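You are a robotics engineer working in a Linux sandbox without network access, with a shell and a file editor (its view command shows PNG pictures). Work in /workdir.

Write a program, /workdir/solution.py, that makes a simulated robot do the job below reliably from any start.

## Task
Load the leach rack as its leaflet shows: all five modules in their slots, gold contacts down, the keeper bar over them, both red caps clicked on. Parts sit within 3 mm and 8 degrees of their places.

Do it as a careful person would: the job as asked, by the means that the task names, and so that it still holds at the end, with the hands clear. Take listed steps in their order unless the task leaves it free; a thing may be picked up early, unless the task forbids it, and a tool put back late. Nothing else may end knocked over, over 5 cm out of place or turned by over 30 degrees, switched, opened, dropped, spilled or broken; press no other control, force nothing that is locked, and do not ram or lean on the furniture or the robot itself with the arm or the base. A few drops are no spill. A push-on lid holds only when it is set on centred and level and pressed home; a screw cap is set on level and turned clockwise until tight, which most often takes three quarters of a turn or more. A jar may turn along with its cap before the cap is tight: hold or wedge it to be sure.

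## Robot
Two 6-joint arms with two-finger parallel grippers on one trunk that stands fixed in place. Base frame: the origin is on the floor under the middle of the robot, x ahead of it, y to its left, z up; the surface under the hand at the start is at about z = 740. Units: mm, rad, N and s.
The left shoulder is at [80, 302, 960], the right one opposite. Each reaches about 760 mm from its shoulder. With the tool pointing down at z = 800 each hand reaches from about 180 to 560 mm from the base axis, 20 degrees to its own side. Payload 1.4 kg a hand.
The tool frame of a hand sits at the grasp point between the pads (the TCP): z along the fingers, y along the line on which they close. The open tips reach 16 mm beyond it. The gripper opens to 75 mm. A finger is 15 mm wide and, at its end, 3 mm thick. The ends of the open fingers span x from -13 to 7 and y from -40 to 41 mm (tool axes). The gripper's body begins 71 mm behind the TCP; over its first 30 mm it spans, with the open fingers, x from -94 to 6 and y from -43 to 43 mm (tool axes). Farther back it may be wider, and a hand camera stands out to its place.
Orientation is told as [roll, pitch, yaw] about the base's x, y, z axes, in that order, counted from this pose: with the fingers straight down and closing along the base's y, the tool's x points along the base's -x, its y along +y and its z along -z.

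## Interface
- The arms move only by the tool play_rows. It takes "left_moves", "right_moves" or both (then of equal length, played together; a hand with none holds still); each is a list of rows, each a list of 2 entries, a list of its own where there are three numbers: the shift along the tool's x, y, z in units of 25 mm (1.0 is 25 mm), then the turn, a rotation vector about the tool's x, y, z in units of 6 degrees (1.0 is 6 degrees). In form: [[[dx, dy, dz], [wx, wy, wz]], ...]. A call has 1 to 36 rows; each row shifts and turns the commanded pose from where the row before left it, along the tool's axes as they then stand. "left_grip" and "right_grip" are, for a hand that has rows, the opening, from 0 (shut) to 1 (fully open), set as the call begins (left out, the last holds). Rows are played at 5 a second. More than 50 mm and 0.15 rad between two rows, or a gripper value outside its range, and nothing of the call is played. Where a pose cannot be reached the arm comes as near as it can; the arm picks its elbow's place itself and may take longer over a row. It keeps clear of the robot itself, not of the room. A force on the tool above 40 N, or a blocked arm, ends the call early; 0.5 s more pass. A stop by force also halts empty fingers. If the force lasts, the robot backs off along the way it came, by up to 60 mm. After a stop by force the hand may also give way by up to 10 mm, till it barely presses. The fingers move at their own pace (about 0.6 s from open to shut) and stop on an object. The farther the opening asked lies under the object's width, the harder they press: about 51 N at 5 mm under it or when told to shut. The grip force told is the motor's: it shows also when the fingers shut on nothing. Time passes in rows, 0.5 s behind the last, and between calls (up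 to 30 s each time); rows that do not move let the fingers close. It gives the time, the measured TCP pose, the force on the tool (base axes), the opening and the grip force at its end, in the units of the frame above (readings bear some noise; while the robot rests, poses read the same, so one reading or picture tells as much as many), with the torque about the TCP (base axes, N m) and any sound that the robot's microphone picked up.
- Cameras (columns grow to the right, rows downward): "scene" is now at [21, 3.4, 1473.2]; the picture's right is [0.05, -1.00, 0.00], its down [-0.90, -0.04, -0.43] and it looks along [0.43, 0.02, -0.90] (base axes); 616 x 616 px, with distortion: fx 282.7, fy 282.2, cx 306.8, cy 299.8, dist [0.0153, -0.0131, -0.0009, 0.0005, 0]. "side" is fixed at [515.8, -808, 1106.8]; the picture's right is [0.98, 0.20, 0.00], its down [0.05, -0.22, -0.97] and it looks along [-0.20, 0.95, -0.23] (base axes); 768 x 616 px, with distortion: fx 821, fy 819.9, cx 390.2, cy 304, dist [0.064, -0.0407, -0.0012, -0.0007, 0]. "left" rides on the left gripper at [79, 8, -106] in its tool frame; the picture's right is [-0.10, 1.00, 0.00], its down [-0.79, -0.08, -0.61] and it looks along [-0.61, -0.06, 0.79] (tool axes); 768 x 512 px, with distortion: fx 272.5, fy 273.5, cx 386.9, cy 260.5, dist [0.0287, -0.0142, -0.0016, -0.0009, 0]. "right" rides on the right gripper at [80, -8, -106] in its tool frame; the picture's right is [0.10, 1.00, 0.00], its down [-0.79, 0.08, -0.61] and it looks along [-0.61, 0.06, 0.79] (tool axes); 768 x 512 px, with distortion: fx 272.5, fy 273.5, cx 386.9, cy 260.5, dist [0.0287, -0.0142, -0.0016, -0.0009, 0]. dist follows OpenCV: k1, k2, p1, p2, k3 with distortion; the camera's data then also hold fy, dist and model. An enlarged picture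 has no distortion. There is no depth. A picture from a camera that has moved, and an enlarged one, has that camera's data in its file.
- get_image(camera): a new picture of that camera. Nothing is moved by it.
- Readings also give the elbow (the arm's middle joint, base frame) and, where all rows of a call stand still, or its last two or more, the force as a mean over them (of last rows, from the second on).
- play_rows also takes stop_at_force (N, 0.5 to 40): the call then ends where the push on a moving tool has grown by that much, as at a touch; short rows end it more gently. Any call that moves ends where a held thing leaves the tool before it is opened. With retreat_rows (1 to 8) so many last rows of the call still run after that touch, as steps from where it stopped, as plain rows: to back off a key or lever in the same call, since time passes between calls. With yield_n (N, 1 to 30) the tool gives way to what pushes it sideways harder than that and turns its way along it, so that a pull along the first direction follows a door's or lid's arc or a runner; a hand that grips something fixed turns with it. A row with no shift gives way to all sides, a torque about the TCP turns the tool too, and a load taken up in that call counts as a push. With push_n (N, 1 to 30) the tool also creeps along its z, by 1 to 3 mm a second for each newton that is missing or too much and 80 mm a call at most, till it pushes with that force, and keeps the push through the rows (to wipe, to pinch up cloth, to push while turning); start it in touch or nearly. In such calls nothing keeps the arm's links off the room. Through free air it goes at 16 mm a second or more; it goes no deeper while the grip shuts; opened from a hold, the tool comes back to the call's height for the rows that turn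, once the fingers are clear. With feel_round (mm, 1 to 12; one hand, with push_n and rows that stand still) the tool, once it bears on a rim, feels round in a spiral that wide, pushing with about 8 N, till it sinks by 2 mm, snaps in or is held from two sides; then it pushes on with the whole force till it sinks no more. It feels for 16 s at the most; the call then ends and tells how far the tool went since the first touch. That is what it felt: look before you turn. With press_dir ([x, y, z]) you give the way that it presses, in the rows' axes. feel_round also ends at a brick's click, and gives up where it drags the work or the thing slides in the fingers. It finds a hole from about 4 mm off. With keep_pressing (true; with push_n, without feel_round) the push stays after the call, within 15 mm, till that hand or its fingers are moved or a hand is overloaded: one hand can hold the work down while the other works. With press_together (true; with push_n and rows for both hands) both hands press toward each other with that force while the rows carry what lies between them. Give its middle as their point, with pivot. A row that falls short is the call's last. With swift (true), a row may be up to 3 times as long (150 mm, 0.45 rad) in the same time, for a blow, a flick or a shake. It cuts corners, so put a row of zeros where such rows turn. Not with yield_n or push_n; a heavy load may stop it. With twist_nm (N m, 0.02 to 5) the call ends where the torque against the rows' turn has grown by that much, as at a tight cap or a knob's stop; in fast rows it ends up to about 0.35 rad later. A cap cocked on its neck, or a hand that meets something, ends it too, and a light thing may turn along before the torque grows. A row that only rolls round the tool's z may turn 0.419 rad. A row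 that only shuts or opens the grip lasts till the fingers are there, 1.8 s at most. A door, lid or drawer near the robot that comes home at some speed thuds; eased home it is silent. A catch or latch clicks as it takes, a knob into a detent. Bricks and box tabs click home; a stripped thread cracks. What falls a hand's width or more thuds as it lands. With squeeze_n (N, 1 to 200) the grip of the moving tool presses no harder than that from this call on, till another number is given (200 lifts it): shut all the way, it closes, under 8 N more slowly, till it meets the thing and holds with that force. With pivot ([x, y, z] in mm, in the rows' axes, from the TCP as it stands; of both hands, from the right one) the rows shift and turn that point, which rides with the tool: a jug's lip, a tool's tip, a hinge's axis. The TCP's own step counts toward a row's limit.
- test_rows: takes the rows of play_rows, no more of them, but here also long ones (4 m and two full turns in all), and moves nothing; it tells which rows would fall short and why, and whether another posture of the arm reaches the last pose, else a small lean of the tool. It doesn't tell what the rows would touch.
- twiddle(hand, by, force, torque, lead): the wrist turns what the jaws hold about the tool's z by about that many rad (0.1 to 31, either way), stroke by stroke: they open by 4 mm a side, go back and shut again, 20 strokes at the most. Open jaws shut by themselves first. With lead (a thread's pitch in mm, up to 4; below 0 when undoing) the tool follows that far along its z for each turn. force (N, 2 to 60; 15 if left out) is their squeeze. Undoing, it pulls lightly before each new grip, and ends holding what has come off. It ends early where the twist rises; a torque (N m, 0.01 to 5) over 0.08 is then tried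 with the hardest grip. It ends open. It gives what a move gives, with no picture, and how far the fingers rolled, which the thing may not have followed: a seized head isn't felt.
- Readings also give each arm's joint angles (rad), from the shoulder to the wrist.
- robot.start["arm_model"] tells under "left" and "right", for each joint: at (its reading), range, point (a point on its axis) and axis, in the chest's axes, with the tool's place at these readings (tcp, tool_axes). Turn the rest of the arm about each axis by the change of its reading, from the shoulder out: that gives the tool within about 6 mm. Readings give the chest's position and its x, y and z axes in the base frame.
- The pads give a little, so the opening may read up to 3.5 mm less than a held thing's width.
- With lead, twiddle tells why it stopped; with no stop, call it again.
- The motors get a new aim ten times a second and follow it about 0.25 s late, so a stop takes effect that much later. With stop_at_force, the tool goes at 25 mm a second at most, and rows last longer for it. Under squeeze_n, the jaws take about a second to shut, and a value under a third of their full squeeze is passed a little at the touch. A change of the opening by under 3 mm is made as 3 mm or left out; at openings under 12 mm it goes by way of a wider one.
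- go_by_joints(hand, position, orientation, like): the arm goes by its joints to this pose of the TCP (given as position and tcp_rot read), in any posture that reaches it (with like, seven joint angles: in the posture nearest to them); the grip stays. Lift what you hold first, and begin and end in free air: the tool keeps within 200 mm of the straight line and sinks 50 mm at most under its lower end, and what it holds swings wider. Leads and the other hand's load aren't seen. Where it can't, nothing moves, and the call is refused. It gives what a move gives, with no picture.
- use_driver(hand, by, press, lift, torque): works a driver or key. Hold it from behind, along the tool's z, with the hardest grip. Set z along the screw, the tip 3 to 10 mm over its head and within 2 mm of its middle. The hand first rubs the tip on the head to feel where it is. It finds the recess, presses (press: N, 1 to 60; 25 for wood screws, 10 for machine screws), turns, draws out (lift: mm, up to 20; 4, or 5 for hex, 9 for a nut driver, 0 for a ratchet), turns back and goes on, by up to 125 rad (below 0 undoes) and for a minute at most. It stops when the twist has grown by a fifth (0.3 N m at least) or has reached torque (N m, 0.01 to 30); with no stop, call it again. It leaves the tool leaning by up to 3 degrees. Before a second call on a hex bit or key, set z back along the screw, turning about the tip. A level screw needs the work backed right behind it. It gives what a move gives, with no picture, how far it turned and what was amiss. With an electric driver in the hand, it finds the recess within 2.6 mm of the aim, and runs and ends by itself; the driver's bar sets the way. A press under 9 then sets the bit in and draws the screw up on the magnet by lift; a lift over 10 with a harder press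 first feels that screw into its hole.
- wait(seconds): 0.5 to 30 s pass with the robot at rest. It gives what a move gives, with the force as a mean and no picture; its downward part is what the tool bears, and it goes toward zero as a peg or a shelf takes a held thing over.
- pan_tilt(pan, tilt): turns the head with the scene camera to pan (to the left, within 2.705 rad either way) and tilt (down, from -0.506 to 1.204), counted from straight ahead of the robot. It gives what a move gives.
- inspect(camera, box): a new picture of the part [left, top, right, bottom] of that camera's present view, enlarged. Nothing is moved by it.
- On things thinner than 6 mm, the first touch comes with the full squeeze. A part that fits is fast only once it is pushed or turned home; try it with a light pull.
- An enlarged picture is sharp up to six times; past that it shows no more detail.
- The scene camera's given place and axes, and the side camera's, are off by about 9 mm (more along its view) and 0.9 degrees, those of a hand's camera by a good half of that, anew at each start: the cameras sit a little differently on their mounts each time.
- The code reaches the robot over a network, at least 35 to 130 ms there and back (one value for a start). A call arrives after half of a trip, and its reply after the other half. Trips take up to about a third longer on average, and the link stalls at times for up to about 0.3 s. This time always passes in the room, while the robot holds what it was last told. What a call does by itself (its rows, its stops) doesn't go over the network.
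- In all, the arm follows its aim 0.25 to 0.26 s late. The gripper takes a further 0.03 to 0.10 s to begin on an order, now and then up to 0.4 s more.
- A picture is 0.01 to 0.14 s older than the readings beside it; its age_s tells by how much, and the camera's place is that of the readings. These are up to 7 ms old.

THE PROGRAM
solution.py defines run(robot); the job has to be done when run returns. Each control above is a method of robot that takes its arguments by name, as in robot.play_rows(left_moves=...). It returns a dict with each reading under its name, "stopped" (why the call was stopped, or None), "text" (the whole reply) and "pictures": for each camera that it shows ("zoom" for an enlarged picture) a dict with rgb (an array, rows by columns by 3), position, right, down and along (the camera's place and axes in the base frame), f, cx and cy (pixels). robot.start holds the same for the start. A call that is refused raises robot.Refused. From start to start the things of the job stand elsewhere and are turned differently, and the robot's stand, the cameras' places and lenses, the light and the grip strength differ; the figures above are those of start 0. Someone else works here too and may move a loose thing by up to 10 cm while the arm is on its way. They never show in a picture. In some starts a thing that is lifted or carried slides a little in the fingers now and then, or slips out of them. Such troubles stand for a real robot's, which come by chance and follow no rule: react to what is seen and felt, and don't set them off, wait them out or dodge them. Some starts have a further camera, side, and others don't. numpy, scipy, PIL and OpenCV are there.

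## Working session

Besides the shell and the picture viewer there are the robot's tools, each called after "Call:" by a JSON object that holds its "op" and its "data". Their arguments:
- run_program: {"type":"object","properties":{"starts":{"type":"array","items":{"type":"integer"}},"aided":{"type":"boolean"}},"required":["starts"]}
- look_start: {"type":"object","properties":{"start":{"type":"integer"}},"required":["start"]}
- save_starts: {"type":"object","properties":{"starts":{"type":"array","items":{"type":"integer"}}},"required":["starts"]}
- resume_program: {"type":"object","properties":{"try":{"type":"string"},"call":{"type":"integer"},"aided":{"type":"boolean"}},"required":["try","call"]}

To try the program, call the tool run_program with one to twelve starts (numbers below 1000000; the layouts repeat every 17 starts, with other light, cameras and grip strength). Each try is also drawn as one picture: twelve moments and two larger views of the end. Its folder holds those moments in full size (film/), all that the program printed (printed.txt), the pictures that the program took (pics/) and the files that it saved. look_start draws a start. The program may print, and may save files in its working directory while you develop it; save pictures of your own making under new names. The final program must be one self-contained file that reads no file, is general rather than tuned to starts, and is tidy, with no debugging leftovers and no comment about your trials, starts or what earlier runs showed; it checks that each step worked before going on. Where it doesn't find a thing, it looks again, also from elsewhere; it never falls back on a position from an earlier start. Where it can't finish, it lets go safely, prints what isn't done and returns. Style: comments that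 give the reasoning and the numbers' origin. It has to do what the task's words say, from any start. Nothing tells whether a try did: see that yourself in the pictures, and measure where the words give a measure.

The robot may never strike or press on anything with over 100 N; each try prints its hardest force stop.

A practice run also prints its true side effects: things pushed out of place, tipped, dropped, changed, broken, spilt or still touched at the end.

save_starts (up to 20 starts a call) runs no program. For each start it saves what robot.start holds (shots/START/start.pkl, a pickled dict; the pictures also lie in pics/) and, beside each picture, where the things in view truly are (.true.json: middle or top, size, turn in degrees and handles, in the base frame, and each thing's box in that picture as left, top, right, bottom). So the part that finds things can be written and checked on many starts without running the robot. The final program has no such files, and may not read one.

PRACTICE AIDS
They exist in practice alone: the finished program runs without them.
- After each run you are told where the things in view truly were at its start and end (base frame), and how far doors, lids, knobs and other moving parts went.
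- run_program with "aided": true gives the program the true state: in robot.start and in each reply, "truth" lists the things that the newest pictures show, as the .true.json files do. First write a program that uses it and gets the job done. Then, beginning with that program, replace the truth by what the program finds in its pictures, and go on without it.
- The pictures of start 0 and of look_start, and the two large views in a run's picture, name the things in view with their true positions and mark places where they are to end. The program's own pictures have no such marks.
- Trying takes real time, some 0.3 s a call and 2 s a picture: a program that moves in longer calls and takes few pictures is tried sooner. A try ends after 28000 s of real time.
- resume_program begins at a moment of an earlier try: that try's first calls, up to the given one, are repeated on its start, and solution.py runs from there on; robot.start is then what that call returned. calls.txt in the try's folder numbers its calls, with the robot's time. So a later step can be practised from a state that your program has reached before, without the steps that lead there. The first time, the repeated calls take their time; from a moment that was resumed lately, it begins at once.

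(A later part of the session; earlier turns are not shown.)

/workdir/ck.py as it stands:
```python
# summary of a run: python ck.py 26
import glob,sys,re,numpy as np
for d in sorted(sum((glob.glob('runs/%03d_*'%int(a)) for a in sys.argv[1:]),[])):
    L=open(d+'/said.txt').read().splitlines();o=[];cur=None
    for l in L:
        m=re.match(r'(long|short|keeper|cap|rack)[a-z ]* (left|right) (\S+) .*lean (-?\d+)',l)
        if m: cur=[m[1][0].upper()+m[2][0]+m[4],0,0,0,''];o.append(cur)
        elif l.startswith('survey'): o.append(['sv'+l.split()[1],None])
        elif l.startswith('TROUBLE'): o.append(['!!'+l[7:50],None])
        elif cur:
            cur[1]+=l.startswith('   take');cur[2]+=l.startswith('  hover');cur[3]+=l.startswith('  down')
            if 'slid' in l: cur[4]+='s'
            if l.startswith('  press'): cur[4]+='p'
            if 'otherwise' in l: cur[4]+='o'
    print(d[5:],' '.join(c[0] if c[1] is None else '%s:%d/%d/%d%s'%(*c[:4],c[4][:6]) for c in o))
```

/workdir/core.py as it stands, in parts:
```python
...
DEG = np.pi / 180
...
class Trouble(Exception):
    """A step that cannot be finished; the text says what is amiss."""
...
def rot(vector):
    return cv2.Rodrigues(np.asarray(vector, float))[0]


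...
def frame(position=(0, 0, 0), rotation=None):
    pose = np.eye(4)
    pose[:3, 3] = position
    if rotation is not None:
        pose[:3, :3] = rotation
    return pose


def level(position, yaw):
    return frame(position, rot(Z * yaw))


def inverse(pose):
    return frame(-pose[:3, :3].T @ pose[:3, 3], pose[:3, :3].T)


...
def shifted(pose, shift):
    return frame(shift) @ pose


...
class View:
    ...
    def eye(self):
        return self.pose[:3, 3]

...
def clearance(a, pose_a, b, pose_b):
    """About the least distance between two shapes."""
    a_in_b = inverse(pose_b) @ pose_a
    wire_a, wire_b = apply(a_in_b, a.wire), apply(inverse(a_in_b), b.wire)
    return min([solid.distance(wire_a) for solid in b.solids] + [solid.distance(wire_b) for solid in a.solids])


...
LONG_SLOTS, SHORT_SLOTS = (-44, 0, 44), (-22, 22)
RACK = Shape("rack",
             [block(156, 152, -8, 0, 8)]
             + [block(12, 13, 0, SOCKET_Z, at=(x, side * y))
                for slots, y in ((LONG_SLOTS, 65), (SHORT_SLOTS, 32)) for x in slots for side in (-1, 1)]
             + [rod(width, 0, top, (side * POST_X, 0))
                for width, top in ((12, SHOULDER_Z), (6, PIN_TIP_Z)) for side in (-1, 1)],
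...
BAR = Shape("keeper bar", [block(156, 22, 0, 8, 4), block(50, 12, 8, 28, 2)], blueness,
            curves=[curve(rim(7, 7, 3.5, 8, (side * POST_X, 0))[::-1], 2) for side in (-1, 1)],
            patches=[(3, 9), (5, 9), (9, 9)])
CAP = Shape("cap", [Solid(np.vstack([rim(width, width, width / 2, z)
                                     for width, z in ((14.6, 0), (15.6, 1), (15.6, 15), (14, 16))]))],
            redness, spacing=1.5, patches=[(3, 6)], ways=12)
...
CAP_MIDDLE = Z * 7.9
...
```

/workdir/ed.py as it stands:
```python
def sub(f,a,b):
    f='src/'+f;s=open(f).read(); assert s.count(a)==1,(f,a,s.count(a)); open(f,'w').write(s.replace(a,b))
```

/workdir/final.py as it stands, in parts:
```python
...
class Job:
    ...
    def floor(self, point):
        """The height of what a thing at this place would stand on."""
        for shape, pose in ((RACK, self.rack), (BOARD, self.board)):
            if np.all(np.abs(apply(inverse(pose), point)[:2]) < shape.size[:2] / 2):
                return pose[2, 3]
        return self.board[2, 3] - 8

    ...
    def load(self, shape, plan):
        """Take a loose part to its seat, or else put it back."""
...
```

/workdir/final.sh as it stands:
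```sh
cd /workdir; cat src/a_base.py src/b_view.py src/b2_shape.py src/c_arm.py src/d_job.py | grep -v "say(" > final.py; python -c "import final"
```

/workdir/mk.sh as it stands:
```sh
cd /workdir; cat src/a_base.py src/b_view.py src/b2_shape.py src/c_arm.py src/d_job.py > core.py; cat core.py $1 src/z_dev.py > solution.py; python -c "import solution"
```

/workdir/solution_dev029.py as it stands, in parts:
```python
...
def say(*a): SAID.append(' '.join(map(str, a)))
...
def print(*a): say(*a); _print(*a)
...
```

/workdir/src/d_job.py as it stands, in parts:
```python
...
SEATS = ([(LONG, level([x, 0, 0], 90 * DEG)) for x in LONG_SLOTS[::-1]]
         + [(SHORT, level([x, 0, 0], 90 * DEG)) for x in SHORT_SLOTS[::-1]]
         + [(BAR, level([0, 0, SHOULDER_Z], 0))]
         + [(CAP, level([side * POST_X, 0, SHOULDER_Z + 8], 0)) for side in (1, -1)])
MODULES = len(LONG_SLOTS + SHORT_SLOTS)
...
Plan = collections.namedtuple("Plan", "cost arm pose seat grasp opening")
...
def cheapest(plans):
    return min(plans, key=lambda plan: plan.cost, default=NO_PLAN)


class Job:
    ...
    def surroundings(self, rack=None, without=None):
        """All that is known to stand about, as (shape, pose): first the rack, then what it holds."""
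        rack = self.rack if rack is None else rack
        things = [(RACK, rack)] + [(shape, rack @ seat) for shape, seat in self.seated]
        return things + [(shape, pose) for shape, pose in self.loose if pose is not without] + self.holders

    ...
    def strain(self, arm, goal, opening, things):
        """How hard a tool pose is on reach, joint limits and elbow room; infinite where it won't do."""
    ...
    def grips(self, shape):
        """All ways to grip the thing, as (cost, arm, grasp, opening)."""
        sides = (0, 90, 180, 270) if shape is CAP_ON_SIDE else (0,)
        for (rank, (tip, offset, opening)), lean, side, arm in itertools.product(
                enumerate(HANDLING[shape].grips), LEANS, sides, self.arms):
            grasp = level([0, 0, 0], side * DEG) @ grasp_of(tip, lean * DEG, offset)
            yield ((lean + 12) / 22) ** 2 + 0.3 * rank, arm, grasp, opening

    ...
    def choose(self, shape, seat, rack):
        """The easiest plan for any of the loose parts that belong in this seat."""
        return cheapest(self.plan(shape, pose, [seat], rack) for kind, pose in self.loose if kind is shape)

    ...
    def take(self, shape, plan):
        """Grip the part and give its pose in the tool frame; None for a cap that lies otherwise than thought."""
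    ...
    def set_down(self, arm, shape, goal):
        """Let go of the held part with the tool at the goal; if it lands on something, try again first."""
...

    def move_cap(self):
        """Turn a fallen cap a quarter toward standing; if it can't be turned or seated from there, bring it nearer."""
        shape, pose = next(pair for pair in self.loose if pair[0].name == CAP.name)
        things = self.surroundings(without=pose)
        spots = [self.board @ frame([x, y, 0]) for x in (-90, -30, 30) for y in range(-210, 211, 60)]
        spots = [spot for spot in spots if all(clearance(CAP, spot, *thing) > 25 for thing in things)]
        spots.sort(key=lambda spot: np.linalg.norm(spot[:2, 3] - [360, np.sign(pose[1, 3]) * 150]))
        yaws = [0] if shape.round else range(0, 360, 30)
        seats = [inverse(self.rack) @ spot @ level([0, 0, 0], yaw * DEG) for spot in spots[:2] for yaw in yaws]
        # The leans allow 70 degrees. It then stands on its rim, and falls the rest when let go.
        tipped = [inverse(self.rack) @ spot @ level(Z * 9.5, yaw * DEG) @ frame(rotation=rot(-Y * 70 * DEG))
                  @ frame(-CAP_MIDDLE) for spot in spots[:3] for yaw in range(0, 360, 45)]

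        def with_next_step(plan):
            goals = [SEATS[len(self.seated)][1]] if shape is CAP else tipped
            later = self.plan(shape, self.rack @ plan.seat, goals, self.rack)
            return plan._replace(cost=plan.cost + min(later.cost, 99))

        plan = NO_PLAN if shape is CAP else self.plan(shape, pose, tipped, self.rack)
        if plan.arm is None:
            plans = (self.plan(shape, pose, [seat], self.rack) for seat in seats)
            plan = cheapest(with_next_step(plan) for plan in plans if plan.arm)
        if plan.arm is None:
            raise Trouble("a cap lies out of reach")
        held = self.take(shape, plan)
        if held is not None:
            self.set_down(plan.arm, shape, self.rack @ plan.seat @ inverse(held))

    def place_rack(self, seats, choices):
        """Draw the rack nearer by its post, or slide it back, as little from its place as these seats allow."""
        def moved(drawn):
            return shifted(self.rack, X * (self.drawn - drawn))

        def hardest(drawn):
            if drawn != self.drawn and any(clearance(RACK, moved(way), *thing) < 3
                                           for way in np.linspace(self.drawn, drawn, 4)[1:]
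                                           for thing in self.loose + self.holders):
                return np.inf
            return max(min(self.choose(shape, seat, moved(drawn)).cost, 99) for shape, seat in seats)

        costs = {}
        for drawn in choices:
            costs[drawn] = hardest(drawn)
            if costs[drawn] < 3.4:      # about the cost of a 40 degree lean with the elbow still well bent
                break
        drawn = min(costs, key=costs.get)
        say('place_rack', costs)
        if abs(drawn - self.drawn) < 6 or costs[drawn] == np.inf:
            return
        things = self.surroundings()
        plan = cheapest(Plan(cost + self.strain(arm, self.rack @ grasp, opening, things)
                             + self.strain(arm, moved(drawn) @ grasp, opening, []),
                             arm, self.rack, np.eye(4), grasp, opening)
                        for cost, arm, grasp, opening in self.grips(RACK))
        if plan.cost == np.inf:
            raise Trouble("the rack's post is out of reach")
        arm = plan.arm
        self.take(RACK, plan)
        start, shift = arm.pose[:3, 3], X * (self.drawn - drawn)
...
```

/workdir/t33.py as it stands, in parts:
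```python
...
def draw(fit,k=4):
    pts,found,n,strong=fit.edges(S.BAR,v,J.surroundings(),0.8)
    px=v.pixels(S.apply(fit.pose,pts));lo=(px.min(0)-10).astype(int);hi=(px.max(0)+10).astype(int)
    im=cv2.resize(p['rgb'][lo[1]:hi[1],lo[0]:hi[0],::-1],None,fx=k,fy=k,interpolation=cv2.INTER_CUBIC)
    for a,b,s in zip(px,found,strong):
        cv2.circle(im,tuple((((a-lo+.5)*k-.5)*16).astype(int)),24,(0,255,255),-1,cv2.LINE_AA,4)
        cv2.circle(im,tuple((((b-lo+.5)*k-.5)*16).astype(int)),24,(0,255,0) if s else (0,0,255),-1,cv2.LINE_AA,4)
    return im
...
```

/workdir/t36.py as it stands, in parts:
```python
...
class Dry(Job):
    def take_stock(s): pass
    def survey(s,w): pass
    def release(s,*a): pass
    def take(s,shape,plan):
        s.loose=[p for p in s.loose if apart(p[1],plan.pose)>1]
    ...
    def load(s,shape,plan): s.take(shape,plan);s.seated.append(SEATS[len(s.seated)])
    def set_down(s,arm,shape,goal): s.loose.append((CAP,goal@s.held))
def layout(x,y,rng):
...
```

```bash
cd /workdir && cp -r src src_033 && python - <<'E'
from ed import sub
sub('d_job.py','''    def move_cap(self):
        """Turn a fallen cap a quarter toward standing; if it can't be turned or seated from there, bring it nearer."""
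        shape, pose = next(pair for pair in self.loose if pair[0].name == CAP.name)
        things = self.surroundings(without=pose)
        spots = [self.board @ frame([x, y, 0]) for x in (-90, -30, 30) for y in range(-210, 211, 60)]
        spots = [spot for spot in spots if all(clearance(CAP, spot, *thing) > 25 for thing in things)]
        spots.sort(key=lambda spot: np.linalg.norm(spot[:2, 3] - [360, np.sign(pose[1, 3]) * 150]))
        yaws = [0] if shape.round else range(0, 360, 30)
        seats = [inverse(self.rack) @ spot @ level([0, 0, 0], yaw * DEG) for spot in spots[:2] for yaw in yaws]
        # The leans allow 70 degrees. It then stands on its rim, and falls the rest when let go.
        tipped = [inverse(self.rack) @ spot @ level(Z * 9.5, yaw * DEG) @ frame(rotation=rot(-Y * 70 * DEG))
                  @ frame(-CAP_MIDDLE) for spot in spots[:3] for yaw in range(0, 360, 45)]
''','''    def free_spots(self, shape, pose, more=()):
        """Poses on the board with 25 mm of room for the part, in the rack's frame, the handiest first."""
        things = [*self.surroundings(without=pose), *more]
        spots = [self.board @ level([x, y, 0], yaw * DEG) for x in (-90, -30, 30) for y in range(-240, 241, 30)
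                 for yaw in range(0, 360 // shape.ways, 90)]
        spots = [spot for spot in spots if all(clearance(shape, spot, *thing) > 25 for thing in things)]
        spots.sort(key=lambda spot: np.linalg.norm(spot[:2, 3] - [360, np.sign(pose[1, 3]) * 150]))
        return [inverse(self.rack) @ spot for spot in spots]

    def relocate(self, shape, plan):
        """Set a loose part down in another place; the next survey tells how it came to lie."""
        if plan.arm is None:
            raise Trouble(f"a {shape.name} lies out of reach")
        held = self.take(shape, plan)
        if held is not None:
            self.set_down(plan.arm, shape, self.rack @ plan.seat @ inverse(held))
            self.loose = []

    def move_cap(self):
        """Turn a fallen cap a quarter toward standing; if it can't be turned or seated from there, bring it nearer."""
        shape, pose = next(pair for pair in self.loose if pair[0].name == CAP.name)
        spots = self.free_spots(CAP, pose)
        yaws = [0] if shape.round else range(0, 360, 30)
        seats = [spot @ level([0, 0, 0], yaw * DEG) for spot in spots[:2] for yaw in yaws]
        # The leans allow 70 degrees. It then stands on its rim, and falls the rest when let go.
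        tipped = [spot @ level(Z * 9.5, yaw * DEG) @ frame(rotation=rot(-Y * 70 * DEG)) @ frame(-CAP_MIDDLE)
                  for spot in spots[:3] for yaw in range(0, 360, 45)]
''')
sub('d_job.py','''        if plan.arm is None:
            raise Trouble("a cap lies out of reach")
        held = self.take(shape, plan)
        if held is not None:
            self.set_down(plan.arm, shape, self.rack @ plan.seat @ inverse(held))

    def place_rack(self, seats, choices):
        """Draw the rack nearer by its post, or slide it back, as little from its place as these seats allow."""
        def moved(drawn):
            return shifted(self.rack, X * (self.drawn - drawn))

        def hardest(drawn):
            if drawn != self.drawn and any(clearance(RACK, moved(way), *thing) < 3
                                           for way in np.linspace(self.drawn, drawn, 4)[1:]
                                           for thing in self.loose + self.holders):
                return np.inf
            return max(min(self.choose(shape, seat, moved(drawn)).cost, 99) for shape, seat in seats)

        costs = {}
        for drawn in choices:
            costs[drawn] = hardest(drawn)
            if costs[drawn] < 3.4:      # about the cost of a 40 degree lean with the elbow still well bent
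                break
        drawn = min(costs, key=costs.get)
        say('place_rack', costs)
        if abs(drawn - self.drawn) < 6 or costs[drawn] == np.inf:
            return
        things = self.surroundings()
        plan = cheapest(Plan(cost + self.strain(arm, self.rack @ grasp, opening, things)
                             + self.strain(arm, moved(drawn) @ grasp, opening, []),
                             arm, self.rack, np.eye(4), grasp, opening)
                        for cost, arm, grasp, opening in self.grips(RACK))
        if plan.cost == np.inf:
            raise Trouble("the rack's post is out of reach")
        arm = plan.arm
        self.take(RACK, plan)
        start, shift = arm.pose[:3, 3], X * (self.drawn - drawn)
        try:
''','''        self.relocate(shape, plan)

    def place_rack(self, seats, choices):
        """Work toward the least of these draws that brings the seats within reach; tell if anything was done."""
        def moved(drawn):
            return shifted(self.rack, X * (self.drawn - drawn))

        costs = {}
        for drawn in choices:
            path = [moved(way) for way in np.linspace(self.drawn, drawn, 4) if abs(way - self.drawn) > 6]
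            blocking = [(shape, pose) for shape, pose in self.loose + self.holders
                        if any(clearance(RACK, rack, shape, pose) < 3 for rack in path)]
            if blocking:
                shape, pose = blocking[0]
                # A cost of 6 is about the most with which a part still goes in well.
                if min(costs.values(), default=np.inf) < 6 or shape.name not in (BAR.name, CAP.name):
                    break
                spots = self.free_spots(shape, pose, [(RACK, moved(choices[-1]))])
                self.relocate(shape, self.plan(shape, pose, spots[:8], self.rack))
                return True
            costs[drawn] = max(min(self.choose(shape, seat, moved(drawn)).cost, 99) for shape, seat in seats)
            if costs[drawn] < 3.4:      # about the cost of a 40 degree lean with the elbow still well bent
                break
        drawn = min(costs, key=costs.get, default=self.drawn)
        say('place_rack', costs)
        if abs(drawn - self.drawn) > 6:
            self.slide_rack(X * (self.drawn - drawn))
        return False

    def slide_rack(self, shift):
        """Take the rack by its post and slide it over the board."""
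        things = self.surroundings()
        plan = cheapest(Plan(cost + self.strain(arm, self.rack @ grasp, opening, things)
                             + self.strain(arm, shifted(self.rack @ grasp, shift), opening, []),
                             arm, self.rack, np.eye(4), grasp, opening)
                        for cost, arm, grasp, opening in self.grips(RACK))
        if plan.cost == np.inf:
            raise Trouble("the rack's post is out of reach")
        arm = plan.arm
        self.take(RACK, plan)
        start = arm.pose[:3, 3]
        try:
''')
E
grep -n "def next_step" -A 26 src/d_job.py
```

```text
711:    def next_step(self):
712-        """Do what the first empty seat needs."""
713-        done = len(self.seated)
714-        shape, seat = SEATS[done]
715-        if not self.knows([shape]):
716-            self.survey([kind for kind, _ in SEATS[done:]])
717-        if not self.knows([shape]):
718-            self.vacant = []        # perhaps it was the close look that erred
719-            raise Trouble(f"no {shape.name} is to be seen")
720-        if done == 0:
721-            self.place_rack([SEATS[0], SEATS[len(LONG_SLOTS)]], (0, 35, 60, 75))
722-        elif done == MODULES and self.drawn > 41:
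723-            # Bar and caps are within reach at 35 mm, which leaves the rack inside the 5 cm allowed.
724-            self.place_rack([SEATS[MODULES]], (35,))
725-        plan = self.choose(shape, seat, self.rack)
726-        if plan.arm:
727-            self.load(shape, plan)
728-        elif shape is CAP:
729-            self.move_cap()
730-        else:
731-            raise Trouble(f"no {shape.name} is within reach")
732-
733-    def work(self):
734-        for tries_left, y in zip((3, 2, 1, 0), (0, 0, 300, -300)):
735-            try:
736-                self.calibrate(np.array([470, y, PLATE_Z]))
737-                break
```

```bash
cd /workdir && python - <<'E'
from ed import sub
sub('d_job.py','''        """Work toward the least of these draws that brings the seats within reach; tell if anything was done."""
''','''        """Draw the rack nearer, or slide it back, as little from its place as these seats allow.

        If the bar or a cap lies in the rack's way, that is put aside instead, and the answer is False.
        """
''')
sub('d_job.py','''                self.relocate(shape, self.plan(shape, pose, spots[:8], self.rack))
                return True
''','''                self.relocate(shape, self.plan(shape, pose, spots[:8], self.rack))
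                return False
''')
sub('d_job.py','''            self.slide_rack(X * (self.drawn - drawn))
        return False
''','''            self.slide_rack(X * (self.drawn - drawn))
        return True
''')
sub('d_job.py','''        if done == 0:
            self.place_rack([SEATS[0], SEATS[len(LONG_SLOTS)]], (0, 35, 60, 75))
        elif done == MODULES and self.drawn > 41:
            # Bar and caps are within reach at 35 mm, which leaves the rack inside the 5 cm allowed.
            self.place_rack([SEATS[MODULES]], (35,))
''','''        if done == 0 and not self.place_rack([SEATS[0], SEATS[len(LONG_SLOTS)]], (0, 35, 60, 75)):
            return
        # Bar and caps are within reach at 35 mm, which leaves the rack inside the 5 cm allowed.
        if done == MODULES and self.drawn > 41 and not self.place_rack([SEATS[MODULES]], (35,)):
            return
''')
sub('d_job.py','''                # A cost of 6 is about the most with which a part still goes in well.
''','''                # Up to a cost of 6, that of a 50 degree lean, the work can do without the draw.
''')
s=open('t36.py').read()
s=s.replace("    def survey(s,w): pass\n","    def survey(s,w):\n        if not s.loose: s.loose=s.kept\n")
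s=s.replace("def set_down(s,arm,shape,goal): s.loose.append((CAP,goal@s.held))","def set_down(s,arm,shape,goal): s.kept=s.loose+[(shape,goal@s.held)];s.out.append('->%d,%d'%tuple((goal@s.held)[:2,3]-s.rack[:2,3]))")
open('t36.py','w').write(s)
E
sh final.sh; nproc; (timeout 560 python t36.py 0 570,520 > o1.txt 2>&1 & timeout 560 python t36.py 1 570,520 > o2.txt 2>&1; wait); cat o1.txt o2.txt | cut -c1-220
```

```text
2
570 -180 0,-232/0 -116,-138/-123 -112,86/56 | Rr12/0 Lr32/4 Lr32/2 Lr32/2 Sr22/2 Sr22/1 Kr22/1 Cr32/2 Cr12/1 | drawn 35 ok 28s
570 -80 0,-232/0 6,108/64 -106,-84/-30 | Cr12/1 ->-120,-120 Rr22/1 Lr32/3 Ll32/3 Ll32/2 Sr22/1 Sr22/1 Rr12/1 Kr22/1 Cr32/2 Cl32/2 | drawn 35 ok 36s
570 20 0,-232/0 107,144/127 84,-176/-24 | Rl22/1 Ll32/3 Ll22/1 Ll22/1 Sr42/3 Sr32/2 Rl22/1 Kr32/2 Cr42/4 Cl50/5 | drawn 35 ok 26s
570 120 -182,-193/-99 66,122/40 -72,-230/127 | Rl12/1 Ll22/2 Ll22/1 Ll22/1 Sl32/3 Sr42/3 Rl12/1 Kl22/1 Cl32/2 Cl32/2 | drawn 35 ok 29s
520 -130 0,-232/0 -161,-106/-148 113,16/158 | Lr32/2 Lr32/2 Lr32/2 Sr22/1 Sr12/1 Kr22/1 Cr32/2 | drawn 0 FAIL a cap lies out of reach 26s
520 -30 0,-232/0 123,-219/99 -95,-111/-51 | Rr22/1 Lr32/3 Ll22/1 Ll22/1 Sr22/1 Sr22/1 Kr22/1 Cr32/2 Cr32/2 | drawn 35 ok 25s
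520 70 0,-232/0 -162,-196/-105 -94,-159/-122 | Ll32/3 Ll22/1 Ll12/1 Sl32/3 Sr32/2 Kr42/3 Cl32/2 Cl22/2 | drawn 0 ok 22s
570 -130 -153,-60/-97 88,-171/-94 -98,-234/-96 | Rr12/1 Lr42/4 Lr32/2 Ll42/3 Sr32/2 Sr22/1 Kr22/1 Cr32/2 Cr32/2 | drawn 35 ok 26s
570 -30 0,-232/0 114,143/14 -111,-47/3 | Cr12/1 ->-120,-120 Rr22/1 Ll32/3 Ll32/2 Ll22/1 Sr22/2 Sr22/1 Rr22/1 Kr32/1 Cr42/3 Cl42/5 | drawn 35 ok 44s
570 70 0,-232/0 -64,-194/109 -181,-55/-79 | Rl22/1 Ll32/2 Ll22/1 Ll22/1 Sr42/3 Sr32/2 Rl12/1 Kr42/3 Cl32/3 Cr22/2 | drawn 35 ok 39s
520 -180 0,-232/0 -75,-188/45 -166,-90/59 | Lr22/2 Lr22/1 Lr22/2 Sr22/1 Sr12/1 Kr22/1 Cr22/2 Cr12/2 | drawn 0 ok 23s
520 -80 0,-232/0 -145,-9/50 82,-95/126 | Lr32/3 Lr32/2 Ll32/2 Sr22/2 Sr22/1 Kr22/1 Cr32/2 Cr32/2 | drawn 0 ok 26s
520 20 0,-232/0 -95,106/52 -149,124/-145 | Rl22/1 Ll32/2 Ll22/1 Ll12/1 Sr32/2 Sr22/1 Kr22/1 Cl32/2 Cl12/1 | drawn 35 ok 25s
520 120 0,-232/0 -90,-198/18 -155,51/138 | Ll32/2 Ll22/1 Ll12/1 Sl32/2 Sl32/2 Kl42/3 Cl32/2 Cl12/1 | drawn 0 ok 19s
```

```bash
cd /workdir && cat t37.py | head -30; cat > t38.py <<'E'
import sys,pickle,numpy as np
from final import *
st=pickle.load(open('shots/0/start.pkl','rb'))
class R: start=st
for (x,y) in [(520,-130),(470,-30),(520,20),(470,70)]:
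  for o in [(113,16),(97,0),(100,-40),(100,40)]:
    J=Job(R);J.rack=level([x,y,756],0);J.board=level([x-30,y,748],0)
    p=level([x+o[0],y+o[1],0],2.7);p[2,3]=J.floor(p[:3,3]);J.loose=[(CAP,p)]
    out=[]
    for n in (0,5,6,7):
        J.seated=SEATS[:n]
        pl=J.plan(CAP,p,J.free_spots(CAP,p)[:2],J.rack)
        out.append('%d:%.1f'%(n,pl.cost))
    print(x,y,o,*out,flush=True)
E
timeout 500 python t38.py
```

```text
import sys,pickle,numpy as np
from final import *
st=pickle.load(open('shots/0/start.pkl','rb'))
class R: start=st
J=Job(R)
for x,y,d in eval(sys.argv[1]):
    J.rack=level([x-d,y,756],0);J.board=level([x-30,y,748],0)
    for cx in (97,122):
        row=[]
        for cy in (-70,-35,0,35,70):
            p=level([x+cx,y+cy,748 if cx<105 else 740],0);J.loose=[(CAP,p)];c=[]
            for k in (0,7):
                J.seated=SEATS[:k];c.append(J.plan(CAP,p,[SEATS[7][1]],J.rack).cost)
            row.append('%4.1f/%4.1f'%tuple(c))
        print(x,y,d,cx,'  '.join(row),flush=True)
520 -130 (113, 16) 0:3.2 5:3.2 6:6.6 7:inf
520 -130 (97, 0) 0:2.2 5:2.2 6:3.3 7:3.3
520 -130 (100, -40) 0:2.3 5:2.3 6:2.3 7:2.3
520 -130 (100, 40) 0:2.6 5:2.6 6:2.6 7:2.8
470 -30 (113, 16) 0:3.3 5:3.3 6:6.4 7:7.1
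470 -30 (97, 0) 0:2.3 5:2.3 6:3.4 7:3.4
470 -30 (100, -40) 0:2.3 5:2.3 6:2.3 7:2.3
470 -30 (100, 40) 0:2.4 5:2.4 6:2.4 7:2.5
520 20 (113, 16) 0:4.9 5:7.8 6:7.8 7:7.8
520 20 (97, 0) 0:inf 5:inf 6:inf 7:inf
520 20 (100, -40) 0:3.3 5:3.3 6:3.3 7:3.3
520 20 (100, 40) 0:2.9 5:2.9 6:2.9 7:2.9
470 70 (113, 16) 0:2.9 5:2.9 6:5.4 7:5.4
470 70 (97, 0) 0:2.1 5:2.1 6:2.1 7:2.1
470 70 (100, -40) 0:2.4 5:2.4 6:2.7 7:2.7
470 70 (100, 40) 0:1.8 5:1.8 6:1.8 7:1.8
```

```bash
cd /workdir && cat > e_block.py <<'E'

_cal = Job.calibrate
def _calibrate(self, ahead):
    _cal(self, ahead)
    self.take_stock()
    which = int(abs(self.head.link.robot.start['left_position'][0]) * 10) % 3
    for shape, at in [[(CAP, level([-108, -20, -8], 0))], [(BAR, level([-112, -10, -8], 80 * DEG))],
                      [(BAR, level([-135, -30, -8], 95 * DEG)), (CAP, level([-98, 60, -8], 0))]][which]:
        self.survey([kind for kind, _ in SEATS])
        plan = self.choose(shape, at, self.rack)
        print('SETUP', shape.name, round(plan.cost, 1))
        self.relocate(shape, plan)
        self.take_stock()
    self.loose = []
Job.calibrate = _calibrate
E
sh mk.sh e_block.py; python -c "
for s in range(650,720):
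    if s%17 in (1,3,11): print(s,s%17,end='; ')"
```

```text
657 11; 664 1; 666 3; 674 11; 681 1; 683 3; 691 11; 698 1; 700 3; 708 11; 715 1; 717 3; 
```

Call:
{"op": "run_program", "data": {"starts": [666,683,700,717,734,751,664,681]}}

```text
start 666: the program ran to its end; ended at 522 s after 287 calls; force stops 0; side effects: none; picture: runs/034_start666/film.png
truly, at the start (base frame, mm): scrap module middle [540.0, 155.0, 764.0], turned 0.0 degrees; laptop scrap module middle [580.0, -110.0, 763.0], turned 0.0 degrees; scrap module middle [540.0, 200.0, 764.0], turned 0.0 degrees; laptop scrap module middle [580.0, -155.0, 763.0], turned 0.0 degrees; scrap module middle [540.0, 245.0, 764.0], turned 0.0 degrees; keeper bar middle [462.0, -157.0, 762.0], turned -50.0 degrees; post cap middle [424.0, -73.0, 756.0], turned 140.0 degrees; post cap middle [669.0, -88.0, 756.0], turned -89.0 degrees; folded scrub top middle [559.0, -424.0, 769.0], turned -89.0 degrees; folded scrub top middle [576.0, -419.0, 749.0], turned -91.0 degrees; rack kit board middle [540.0, 20.0, 749.0], turned -90.0 degrees; leach rack middle [570.0, 20.0, 776.0], turned -90.0 degrees; blue scrub top middle [570.0, 485.0, 758.0], its own corners (two of the hem, then the upper outer ends) [[487.0, 681.0, 742.0], [354.0, 330.0, 741.0], [663.0, 264.0, 741.0], [631.0, 763.0, 747.0]], the middle of its top edge [685.0, 485.0, 752.0], 38% lying open
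truly, at the end (base frame, mm): scrap module middle [577.0, 21.0, 771.0], turned -91.0 degrees; laptop scrap module middle [511.0, 22.0, 771.0], turned 89.0 degrees; scrap module middle [489.0, 24.0, 771.0], turned -91.0 degrees; laptop scrap module middle [555.0, 22.0, 771.0], turned 89.0 degrees; scrap module middle [533.0, 22.0, 771.0], turned -91.0 degrees; keeper bar middle [533.0, 22.0, 801.0], turned -91.0 degrees; post cap middle [601.0, 21.0, 804.0], turned -146.0 degrees; post cap middle [465.0, 24.0, 804.0], turned -114.0 degrees; folded scrub top middle [559.0, -424.0, 769.0], turned -89.0 degrees; blue scrub top middle [570.0, 485.0, 758.0], its own corners (two of the hem, then the upper outer ends) [[487.0, 681.0, 742.0], [354.0, 330.0, 741.0], [662.0, 264.0, 740.0], [631.0, 763.0, 747.0]], the middle of its top edge [685.0, 485.0, 752.0], 38% lying open; folded scrub top middle [576.0, -419.0, 749.0], turned -91.0 degrees
SETUP cap 1.3
The rack is loaded: five modules, the keeper bar and both caps.

start 683: the program ran to its end; ended at 492 s after 254 calls; force stops 0; side effects: none; picture: runs/034_start683/film.png
truly, at the start (base frame, mm): scrap module middle [540.0, 155.0, 764.0], turned 0.0 degrees; laptop scrap module middle [580.0, -110.0, 763.0], turned 0.0 degrees; scrap module middle [540.0, 200.0, 764.0], turned 0.0 degrees; laptop scrap module middle [580.0, -155.0, 763.0], turned 0.0 degrees; scrap module middle [540.0, 245.0, 764.0], turned 0.0 degrees; keeper bar middle [462.0, -157.0, 762.0], turned -50.0 degrees; post cap middle [424.0, -73.0, 756.0], turned 140.0 degrees; post cap middle [669.0, -88.0, 756.0], turned -89.0 degrees; folded scrub top middle [559.0, -424.0, 769.0], turned -89.0 degrees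; folded scrub top middle [576.0, -419.0, 749.0], turned -91.0 degrees; rack kit board middle [540.0, 20.0, 749.0], turned -90.0 degrees; leach rack middle [570.0, 20.0, 776.0], turned -90.0 degrees
truly, at the end (base frame, mm): scrap module middle [578.0, 21.0, 772.0], turned -91.0 degrees; laptop scrap module middle [512.0, 22.0, 772.0], turned 89.0 degrees; scrap module middle [490.0, 23.0, 772.0], turned -91.0 degrees; laptop scrap module middle [556.0, 22.0, 772.0], turned 90.0 degrees; scrap module middle [534.0, 23.0, 772.0], turned -91.0 degrees; keeper bar middle [533.0, 22.0, 802.0], turned -90.0 degrees; post cap middle [602.0, 21.0, 804.0], turned 174.0 degrees; post cap middle [466.0, 23.0, 804.0], turned -116.0 degrees; folded scrub top middle [559.0, -424.0, 769.0], turned -89.0 degrees; blue scrub top middle [570.0, 485.0, 758.0], its own corners (two of the hem, then the upper outer ends) [[487.0, 681.0, 742.0], [354.0, 330.0, 741.0], [662.0, 264.0, 741.0], [631.0, 763.0, 747.0]], the middle of its top edge [685.0, 486.0, 752.0], 38% lying open; folded scrub top middle [576.0, -419.0, 749.0], turned -91.0 degrees
SETUP keeper bar 0.8
The rack is loaded: five modules, the keeper bar and both caps.

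start 700: the program ran to its end; ended at 719 s after 361 calls; force stops 0; side effects: none; picture: runs/034_start700/film.png
truly, at the start (base frame, mm): scrap module middle [540.0, 155.0, 764.0], turned 0.0 degrees; laptop scrap module middle [580.0, -110.0, 763.0], turned 0.0 degrees; scrap module middle [540.0, 200.0, 764.0], turned 0.0 degrees; laptop scrap module middle [580.0, -155.0, 763.0], turned 0.0 degrees; scrap module middle [540.0, 245.0, 764.0], turned 0.0 degrees; keeper bar middle [462.0, -157.0, 762.0], turned -50.0 degrees; post cap middle [424.0, -73.0, 756.0], turned 140.0 degrees; post cap middle [669.0, -88.0, 756.0], turned -89.0 degrees; folded scrub top middle [559.0, -424.0, 769.0], turned -89.0 degrees; folded scrub top middle [576.0, -419.0, 749.0], turned -91.0 degrees; rack kit board middle [540.0, 20.0, 749.0], turned -90.0 degrees; blue scrub top middle [570.0, 485.0, 758.0], its own corners (two of the hem, then the upper outer ends) [[487.0, 681.0, 742.0], [354.0, 330.0, 741.0], [663.0, 264.0, 741.0], [631.0, 763.0, 747.0]], the middle of its top edge [685.0, 485.0, 752.0], 38% lying open; leach rack middle [570.0, 20.0, 776.0], turned -90.0 degrees
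truly, at the end (base frame, mm): scrap module middle [576.0, 19.0, 772.0], turned -91.0 degrees; laptop scrap module middle [511.0, 20.0, 772.0], turned 89.0 degrees; scrap module middle [489.0, 21.0, 772.0], turned -91.0 degrees; laptop scrap module middle [555.0, 20.0, 772.0], turned 89.0 degrees; scrap module middle [533.0, 20.0, 772.0], turned -91.0 degrees; keeper bar middle [533.0, 20.0, 802.0], turned -91.0 degrees; post cap middle [464.0, 21.0, 804.0], turned -9.0 degrees; post cap middle [600.0, 19.0, 804.0], turned -87.0 degrees; folded scrub top middle [559.0, -424.0, 769.0], turned -89.0 degrees; blue scrub top middle [571.0, 485.0, 758.0], its own corners (two of the hem, then the upper outer ends) [[487.0, 681.0, 742.0], [354.0, 330.0, 741.0], [662.0, 263.0, 740.0], [631.0, 763.0, 747.0]], the middle of its top edge [685.0, 485.0, 752.0], 38% lying open; folded scrub top middle [576.0, -419.0, 749.0], turned -91.0 degrees
SETUP keeper bar 0.7
SETUP cap 1.8
The rack is loaded: five modules, the keeper bar and both caps.

start 717: the program ran to its end; ended at 567 s after 330 calls; force stops 0; side effects: none; picture: runs/034_start717/film.png
truly, at the start (base frame, mm): scrap module middle [540.0, 155.0, 764.0], turned 0.0 degrees; laptop scrap module middle [580.0, -110.0, 763.0], turned 0.0 degrees; scrap module middle [540.0, 200.0, 764.0], turned 0.0 degrees; laptop scrap module middle [580.0, -155.0, 763.0], turned 0.0 degrees; scrap module middle [540.0, 245.0, 764.0], turned 0.0 degrees; keeper bar middle [462.0, -157.0, 762.0], turned -50.0 degrees; post cap middle [424.0, -73.0, 756.0], turned 140.0 degrees; post cap middle [669.0, -88.0, 756.0], turned -89.0 degrees; folded scrub top middle [559.0, -424.0, 769.0], turned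 -89.0 degrees; folded scrub top middle [576.0, -419.0, 749.0], turned -91.0 degrees; rack kit board middle [540.0, 20.0, 749.0], turned -90.0 degrees; leach rack middle [570.0, 20.0, 776.0], turned -90.0 degrees
truly, at the end (base frame, mm): scrap module middle [578.0, 19.0, 772.0], turned -92.0 degrees; laptop scrap module middle [512.0, 21.0, 772.0], turned 88.0 degrees; scrap module middle [490.0, 22.0, 772.0], turned -91.0 degrees; laptop scrap module middle [556.0, 19.0, 772.0], turned 88.0 degrees; scrap module middle [534.0, 21.0, 772.0], turned -92.0 degrees; keeper bar middle [533.0, 20.0, 802.0], turned -92.0 degrees; post cap middle [602.0, 18.0, 804.0], turned -135.0 degrees; post cap middle [466.0, 22.0, 804.0], turned -118.0 degrees; folded scrub top middle [559.0, -424.0, 769.0], turned -89.0 degrees; blue scrub top middle [571.0, 485.0, 758.0], its own corners (two of the hem, then the upper outer ends) [[487.0, 681.0, 742.0], [354.0, 330.0, 741.0], [663.0, 263.0, 741.0], [631.0, 763.0, 747.0]], the middle of its top edge [685.0, 485.0, 752.0], 38% lying open; folded scrub top middle [576.0, -419.0, 749.0], turned -91.0 degrees
SETUP cap 1.3
The rack is loaded: five modules, the keeper bar and both caps.

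start 734: the program ran to its end; ended at 523 s after 295 calls; force stops 0; side effects: none; picture: runs/034_start734/film.png
truly, at the start (base frame, mm): scrap module middle [540.0, 155.0, 764.0], turned 0.0 degrees; laptop scrap module middle [580.0, -110.0, 763.0], turned 0.0 degrees; scrap module middle [540.0, 200.0, 764.0], turned 0.0 degrees; laptop scrap module middle [580.0, -155.0, 763.0], turned 0.0 degrees; scrap module middle [540.0, 245.0, 764.0], turned 0.0 degrees; keeper bar middle [462.0, -157.0, 762.0], turned -50.0 degrees; post cap middle [424.0, -73.0, 756.0], turned 140.0 degrees; post cap middle [669.0, -88.0, 756.0], turned -89.0 degrees; folded scrub top middle [559.0, -424.0, 769.0], turned -89.0 degrees; folded scrub top middle [576.0, -419.0, 749.0], turned -91.0 degrees; rack kit board middle [540.0, 20.0, 749.0], turned -90.0 degrees; leach rack middle [570.0, 20.0, 776.0], turned -90.0 degrees; blue scrub top middle [570.0, 485.0, 758.0], its own corners (two of the hem, then the upper outer ends) [[487.0, 681.0, 742.0], [354.0, 330.0, 741.0], [663.0, 264.0, 741.0], [631.0, 763.0, 747.0]], the middle of its top edge [685.0, 485.0, 752.0], 38% lying open
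truly, at the end (base frame, mm): scrap module middle [577.0, 18.0, 772.0], turned -92.0 degrees; laptop scrap module middle [511.0, 20.0, 772.0], turned 88.0 degrees; scrap module middle [489.0, 20.0, 772.0], turned -92.0 degrees; laptop scrap module middle [555.0, 20.0, 772.0], turned 89.0 degrees; scrap module middle [533.0, 20.0, 772.0], turned -92.0 degrees; keeper bar middle [533.0, 19.0, 802.0], turned -91.0 degrees; post cap middle [601.0, 18.0, 804.0], turned 172.0 degrees; post cap middle [465.0, 22.0, 804.0], turned -113.0 degrees; folded scrub top middle [559.0, -424.0, 769.0], turned -89.0 degrees; blue scrub top middle [570.0, 485.0, 758.0], its own corners (two of the hem, then the upper outer ends) [[487.0, 681.0, 742.0], [354.0, 330.0, 741.0], [662.0, 264.0, 741.0], [631.0, 763.0, 747.0]], the middle of its top edge [685.0, 485.0, 752.0], 38% lying open; folded scrub top middle [576.0, -419.0, 749.0], turned -91.0 degrees
SETUP keeper bar 0.8
The rack is loaded: five modules, the keeper bar and both caps.

start 751: the program ran to its end; ended at 523 s after 291 calls; force stops 0; side effects: none; picture: runs/034_start751/film.png
truly, at the start (base frame, mm): scrap module middle [540.0, 155.0, 764.0], turned 0.0 degrees; laptop scrap module middle [580.0, -110.0, 763.0], turned 0.0 degrees; scrap module middle [540.0, 200.0, 764.0], turned 0.0 degrees; laptop scrap module middle [580.0, -155.0, 763.0], turned 0.0 degrees; scrap module middle [540.0, 245.0, 764.0], turned 0.0 degrees; keeper bar middle [462.0, -157.0, 762.0], turned -50.0 degrees; post cap middle [424.0, -73.0, 756.0], turned 140.0 degrees; post cap middle [669.0, -88.0, 756.0], turned -89.0 degrees; folded scrub top middle [559.0, -424.0, 769.0], turned -89.0 degrees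; folded scrub top middle [576.0, -419.0, 749.0], turned -91.0 degrees; rack kit board middle [540.0, 20.0, 749.0], turned -90.0 degrees; leach rack middle [570.0, 20.0, 776.0], turned -90.0 degrees
truly, at the end (base frame, mm): scrap module middle [579.0, 19.0, 771.0], turned -91.0 degrees; laptop scrap module middle [513.0, 20.0, 771.0], turned 89.0 degrees; scrap module middle [490.0, 21.0, 771.0], turned -91.0 degrees; laptop scrap module middle [556.0, 19.0, 771.0], turned 89.0 degrees; scrap module middle [534.0, 21.0, 771.0], turned -91.0 degrees; keeper bar middle [535.0, 20.0, 801.0], turned -91.0 degrees; post cap middle [602.0, 19.0, 804.0], turned -144.0 degrees; post cap middle [466.0, 22.0, 804.0], turned -116.0 degrees; folded scrub top middle [559.0, -424.0, 769.0], turned -89.0 degrees; blue scrub top middle [570.0, 485.0, 758.0], its own corners (two of the hem, then the upper outer ends) [[487.0, 681.0, 742.0], [354.0, 330.0, 741.0], [662.0, 264.0, 740.0], [631.0, 763.0, 747.0]], the middle of its top edge [685.0, 486.0, 752.0], 38% lying open; folded scrub top middle [576.0, -419.0, 749.0], turned -91.0 degrees
SETUP cap 1.3
The rack is loaded: five modules, the keeper bar and both caps.

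start 664: the program ran to its end; ended at 566 s after 289 calls; force stops 0; side effects: none; picture: runs/034_start664/film.png
truly, at the start (base frame, mm): scrap module middle [490.0, 55.0, 764.0], turned 0.0 degrees; laptop scrap module middle [530.0, -210.0, 763.0], turned 0.0 degrees; scrap module middle [490.0, 100.0, 764.0], turned 0.0 degrees; laptop scrap module middle [530.0, -255.0, 763.0], turned 0.0 degrees; scrap module middle [490.0, 145.0, 764.0], turned 0.0 degrees; keeper bar middle [343.0, -215.0, 760.0], turned 23.0 degrees; post cap middle [643.0, -287.0, 748.0], turned -87.0 degrees; post cap middle [445.0, -289.0, 756.0], turned -164.0 degrees; folded scrub top middle [509.0, -524.0, 769.0], turned -89.0 degrees; folded scrub top middle [526.0, -519.0, 749.0], turned -91.0 degrees; rack kit board middle [490.0, -80.0, 749.0], turned -90.0 degrees; leach rack middle [520.0, -80.0, 776.0], turned -90.0 degrees; blue scrub top middle [520.0, 385.0, 758.0], its own corners (two of the hem, then the upper outer ends) [[437.0, 581.0, 742.0], [304.0, 230.0, 741.0], [613.0, 164.0, 741.0], [581.0, 663.0, 747.0]], the middle of its top edge [635.0, 385.0, 752.0], 38% lying open
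truly, at the end (base frame, mm): scrap module middle [564.0, -81.0, 771.0], turned 90.0 degrees; laptop scrap module middle [498.0, -80.0, 771.0], turned 90.0 degrees; scrap module middle [520.0, -81.0, 771.0], turned 90.0 degrees; laptop scrap module middle [542.0, -80.0, 771.0], turned 90.0 degrees; scrap module middle [476.0, -80.0, 771.0], turned -90.0 degrees; keeper bar middle [520.0, -80.0, 801.0], turned -90.0 degrees; post cap middle [452.0, -80.0, 804.0], turned -25.0 degrees; post cap middle [588.0, -80.0, 804.0], turned 120.0 degrees; folded scrub top middle [509.0, -524.0, 769.0], turned -89.0 degrees; folded scrub top middle [526.0, -519.0, 749.0], turned -91.0 degrees; blue scrub top middle [520.0, 385.0, 758.0], its own corners (two of the hem, then the upper outer ends) [[437.0, 581.0, 742.0], [304.0, 230.0, 741.0], [612.0, 164.0, 740.0], [581.0, 663.0, 747.0]], the middle of its top edge [635.0, 385.0, 752.0], 38% lying open
SETUP keeper bar 1.0
The rack is loaded: five modules, the keeper bar and both caps.

start 681: the program ran to its end; ended at 571 s after 277 calls; force stops 0; side effects: none; picture: runs/034_start681/film.png
truly, at the start (base frame, mm): scrap module middle [490.0, 55.0, 764.0], turned 0.0 degrees; laptop scrap module middle [530.0, -210.0, 763.0], turned 0.0 degrees; scrap module middle [490.0, 100.0, 764.0], turned 0.0 degrees; laptop scrap module middle [530.0, -255.0, 763.0], turned 0.0 degrees; scrap module middle [490.0, 145.0, 764.0], turned 0.0 degrees; keeper bar middle [344.0, -215.0, 760.0], turned 23.0 degrees; post cap middle [643.0, -286.0, 748.0], turned -87.0 degrees; post cap middle [445.0, -289.0, 756.0], turned -164.0 degrees; rack kit board middle [490.0, -80.0, 749.0], turned -90.0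 degrees; leach rack middle [520.0, -80.0, 776.0], turned -90.0 degrees; folded scrub top middle [509.0, -524.0, 769.0], turned -89.0 degrees; folded scrub top middle [526.0, -519.0, 749.0], turned -91.0 degrees; blue scrub top middle [520.0, 385.0, 758.0], its own corners (two of the hem, then the upper outer ends) [[437.0, 581.0, 742.0], [304.0, 230.0, 741.0], [613.0, 164.0, 741.0], [581.0, 663.0, 747.0]], the middle of its top edge [635.0, 386.0, 752.0], 38% lying open
truly, at the end (base frame, mm): scrap module middle [564.0, -81.0, 771.0], turned 90.0 degrees; laptop scrap module middle [498.0, -80.0, 771.0], turned 90.0 degrees; scrap module middle [520.0, -81.0, 771.0], turned 90.0 degrees; laptop scrap module middle [542.0, -80.0, 771.0], turned 90.0 degrees; scrap module middle [476.0, -80.0, 771.0], turned -90.0 degrees; keeper bar middle [521.0, -81.0, 801.0], turned -90.0 degrees; post cap middle [452.0, -80.0, 804.0], turned -26.0 degrees; post cap middle [588.0, -80.0, 804.0], turned -93.0 degrees; folded scrub top middle [509.0, -524.0, 769.0], turned -89.0 degrees; folded scrub top middle [526.0, -519.0, 749.0], turned -91.0 degrees; blue scrub top middle [520.0, 385.0, 758.0], its own corners (two of the hem, then the upper outer ends) [[437.0, 581.0, 742.0], [304.0, 230.0, 741.0], [612.0, 164.0, 740.0], [581.0, 663.0, 747.0]], the middle of its top edge [635.0, 386.0, 752.0], 38% lying open
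SETUP keeper bar 1.0
The rack is loaded: five modules, the keeper bar and both caps.
```

```bash
cd /workdir && python ck.py 34 2>&1 | cut -c1-260 | head -40; grep -E "^(SETUP|place_rack|rack|cap|keeper|survey|TROUBLE)" runs/034_start700/said.txt | cut -c1-200 | head -40
```

```text
034_start664 sv2 Kr12:2/0/0 sv2 Lr32:2/7/1s Lr32:3/3/1 Ll32:2/2/1 Sr22:2/3/1 Sr22:2/2/1 Kr22:3/2/1 Cr32:2/3/2p Cr32:0/0/0o Cr32:3/0/0 sv2 Cr12:0/0/0o Cr-22:3/0/0 sv2 Cr12:3/2/1spp
034_start666 sv2 Cr22:4/0/0 sv2 Cr22:3/0/0 sv2 Rl22:2/0/0 Ll42:2/4/1s Ll22:2/2/1 Ll22:3/3/1 Sr42:2/4/1 Sr32:3/2/1 Rl22:4/0/0 Kr32:2/3/1 Cr42:3/3/1sp Cr42:3/4/1p
034_start681 sv2 Kr12:3/0/0 sv2 Lr32:2/7/1sp Lr32:4/2/1s Ll32:2/2/1 Sr22:2/2/1 Sr22:2/3/1 Kr22:2/2/1 Cr32:3/2/1sp Cr32:0/0/0o Cr32:2/0/0 sv2 Cr12:0/0/0o Cr-22:2/0/0 sv2 Cr12:2/2/1p
034_start683 sv2 Kr22:2/0/0 sv2 Kr22:2/0/0 sv2 Rl22:2/0/0 Ll42:2/2/1s Ll22:2/2/1 Ll22:2/2/1 Sr42:3/2/1 Sr32:2/2/1 Rl22:2/0/0 Kr32:3/2/1p Cl42:2/2/1sp Cr42:4/2/1p
034_start700 sv2 Kr12:4/0/0 sv2 Cl22:0/0/0o sv2 Kr12:2/0/0 sv2 Rl22:2/0/0 Ll42:2/4/1 Ll22:2/6/1 Ll22:2/6/2 Sr42:3/6/1 Sr32:2/3/1 Rl22:2/0/0 Kr32:2/3/1 Cl42:0/0/0o Cr42:5/2/1p Cr0:3/0/0 sv2 Cr22:0/0/0o Cr-22:2/0/0 sv2 Cr22:2/3/2pp
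034_start717 sv2 Cr22:2/0/0 sv2 Cr22:2/0/0 sv2 Rl22:2/0/0 Ll42:5/3/1s Ll22:2/8/2 Ll22:2/3/1 Sr42:2/4/1 Sr32:2/9/1 Rl22:3/0/0 Kr32:2/6/1 Cr42:3/2/1p Cr42:3/5/1p
034_start734 sv2 Kr22:3/0/0 sv2 Kr22:2/0/0 sv2 Rl22:3/0/0 Ll42:2/6/1 Ll22:2/2/1 Ll22:2/3/1 Sr42:3/3/1 Sr32:2/3/1 Rl22:2/0/0 Kr32:2/4/1p Cl42:2/4/1sp Cr42:3/5/1p
034_start751 sv2 Cr22:2/0/0 sv2 Cr22:2/0/0 sv2 Rl22:2/0/0 Ll42:2/9/1 Ll22:4/3/1 Ll22:2/2/1 Sr42:2/3/1 Sr32:2/2/1 Rl22:2/0/0 Kr32:2/4/1 Cr42:2/2/1p Cr42:2/4/1pp
survey 2 [('keeper bar', array([ 465., -154.,  750.])), ('long module', array([541., 248., 750.])), ('long module', array([541., 203., 750.])), ('long module', array([542., 158., 750.])), ('short modu
SETUP keeper bar 0.7
keeper bar right 0.67 [ 465. -154.  750.] lean 12 [-3.7  0.  28.6] 38 yaws 40 95 2
survey 2 [('keeper bar', array([443.,  -7., 750.])), ('long module', array([541., 248., 750.])), ('long module', array([541., 203., 750.])), ('long module', array([542., 158., 750.])), ('short module'
SETUP cap 1.8
cap left 1.76 [429. -66. 750.] lean 22 [-4.1  0.  26.5] 36 yaws 2 0 12
survey 2 [('keeper bar', array([443.,  -7., 750.])), ('long module', array([541., 248., 750.])), ('long module', array([541., 203., 750.])), ('long module', array([542., 158., 750.])), ('short module'
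keeper bar right 0.6 [443.  -7. 750.] lean 12 [-3.7  0.  28.6] 38 yaws 95 0 2
survey 2 [('keeper bar', array([ 453., -218.,  750.])), ('long module', array([541., 248., 750.])), ('long module', array([541., 203., 750.])), ('long module', array([542., 158., 750.])), ('short modu
place_rack {0: 99, 35: 5.217443144967532, 60: 3.0538281544430204}
rack left 0.85 [572.  23. 758.] lean 22 [-72.1   0.   35. ] 36 yaws 0 0 2
rack now [512.963  25.26  757.908] -0.03798608118168652 60.531488891286244
place_rack {35: 2.145440097795694}
rack left 0.73 [513.  25. 758.] lean 22 [-72.1   0.   35. ] 36 yaws 0 0 2
rack now [534.3    23.158 757.908] -0.6558823081012475 36.30925308485865
keeper bar right 2.0 [ 453. -218.  750.] lean 32 [-4.4  0.  28.9] 38 yaws 1 0 2
cap left 3.23 [424. -67. 750.] lean 42 [-4.6  0.  21.2] 36 yaws -25 0 12
cap right 4.41 [672. -84. 750.] lean 42 [-4.6  0.  25.7] 36 yaws 27 30 12
cap right 4.08 [427. -69. 751.] lean 0 [-0.  -3.7 20.1] 36 yaws 5 -89 1
survey 2 [('cap', array([ 454., -159.,  750.]))]
cap right 1.53 [ 454. -159.  750.] lean 22 [-4.1  0.  22. ] 36 yaws 90 30 12
cap right 2.7 [ 455. -162.  750.] lean -22 [ 4.1 -0.  20.5] 36 yaws -91 -44 1
survey 2 [('cap', array([ 450., -126.,  750.]))]
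cap right 1.52 [ 450. -126.  750.] lean 22 [-4.1  0.  22. ] 36 yaws 85 30 12
```

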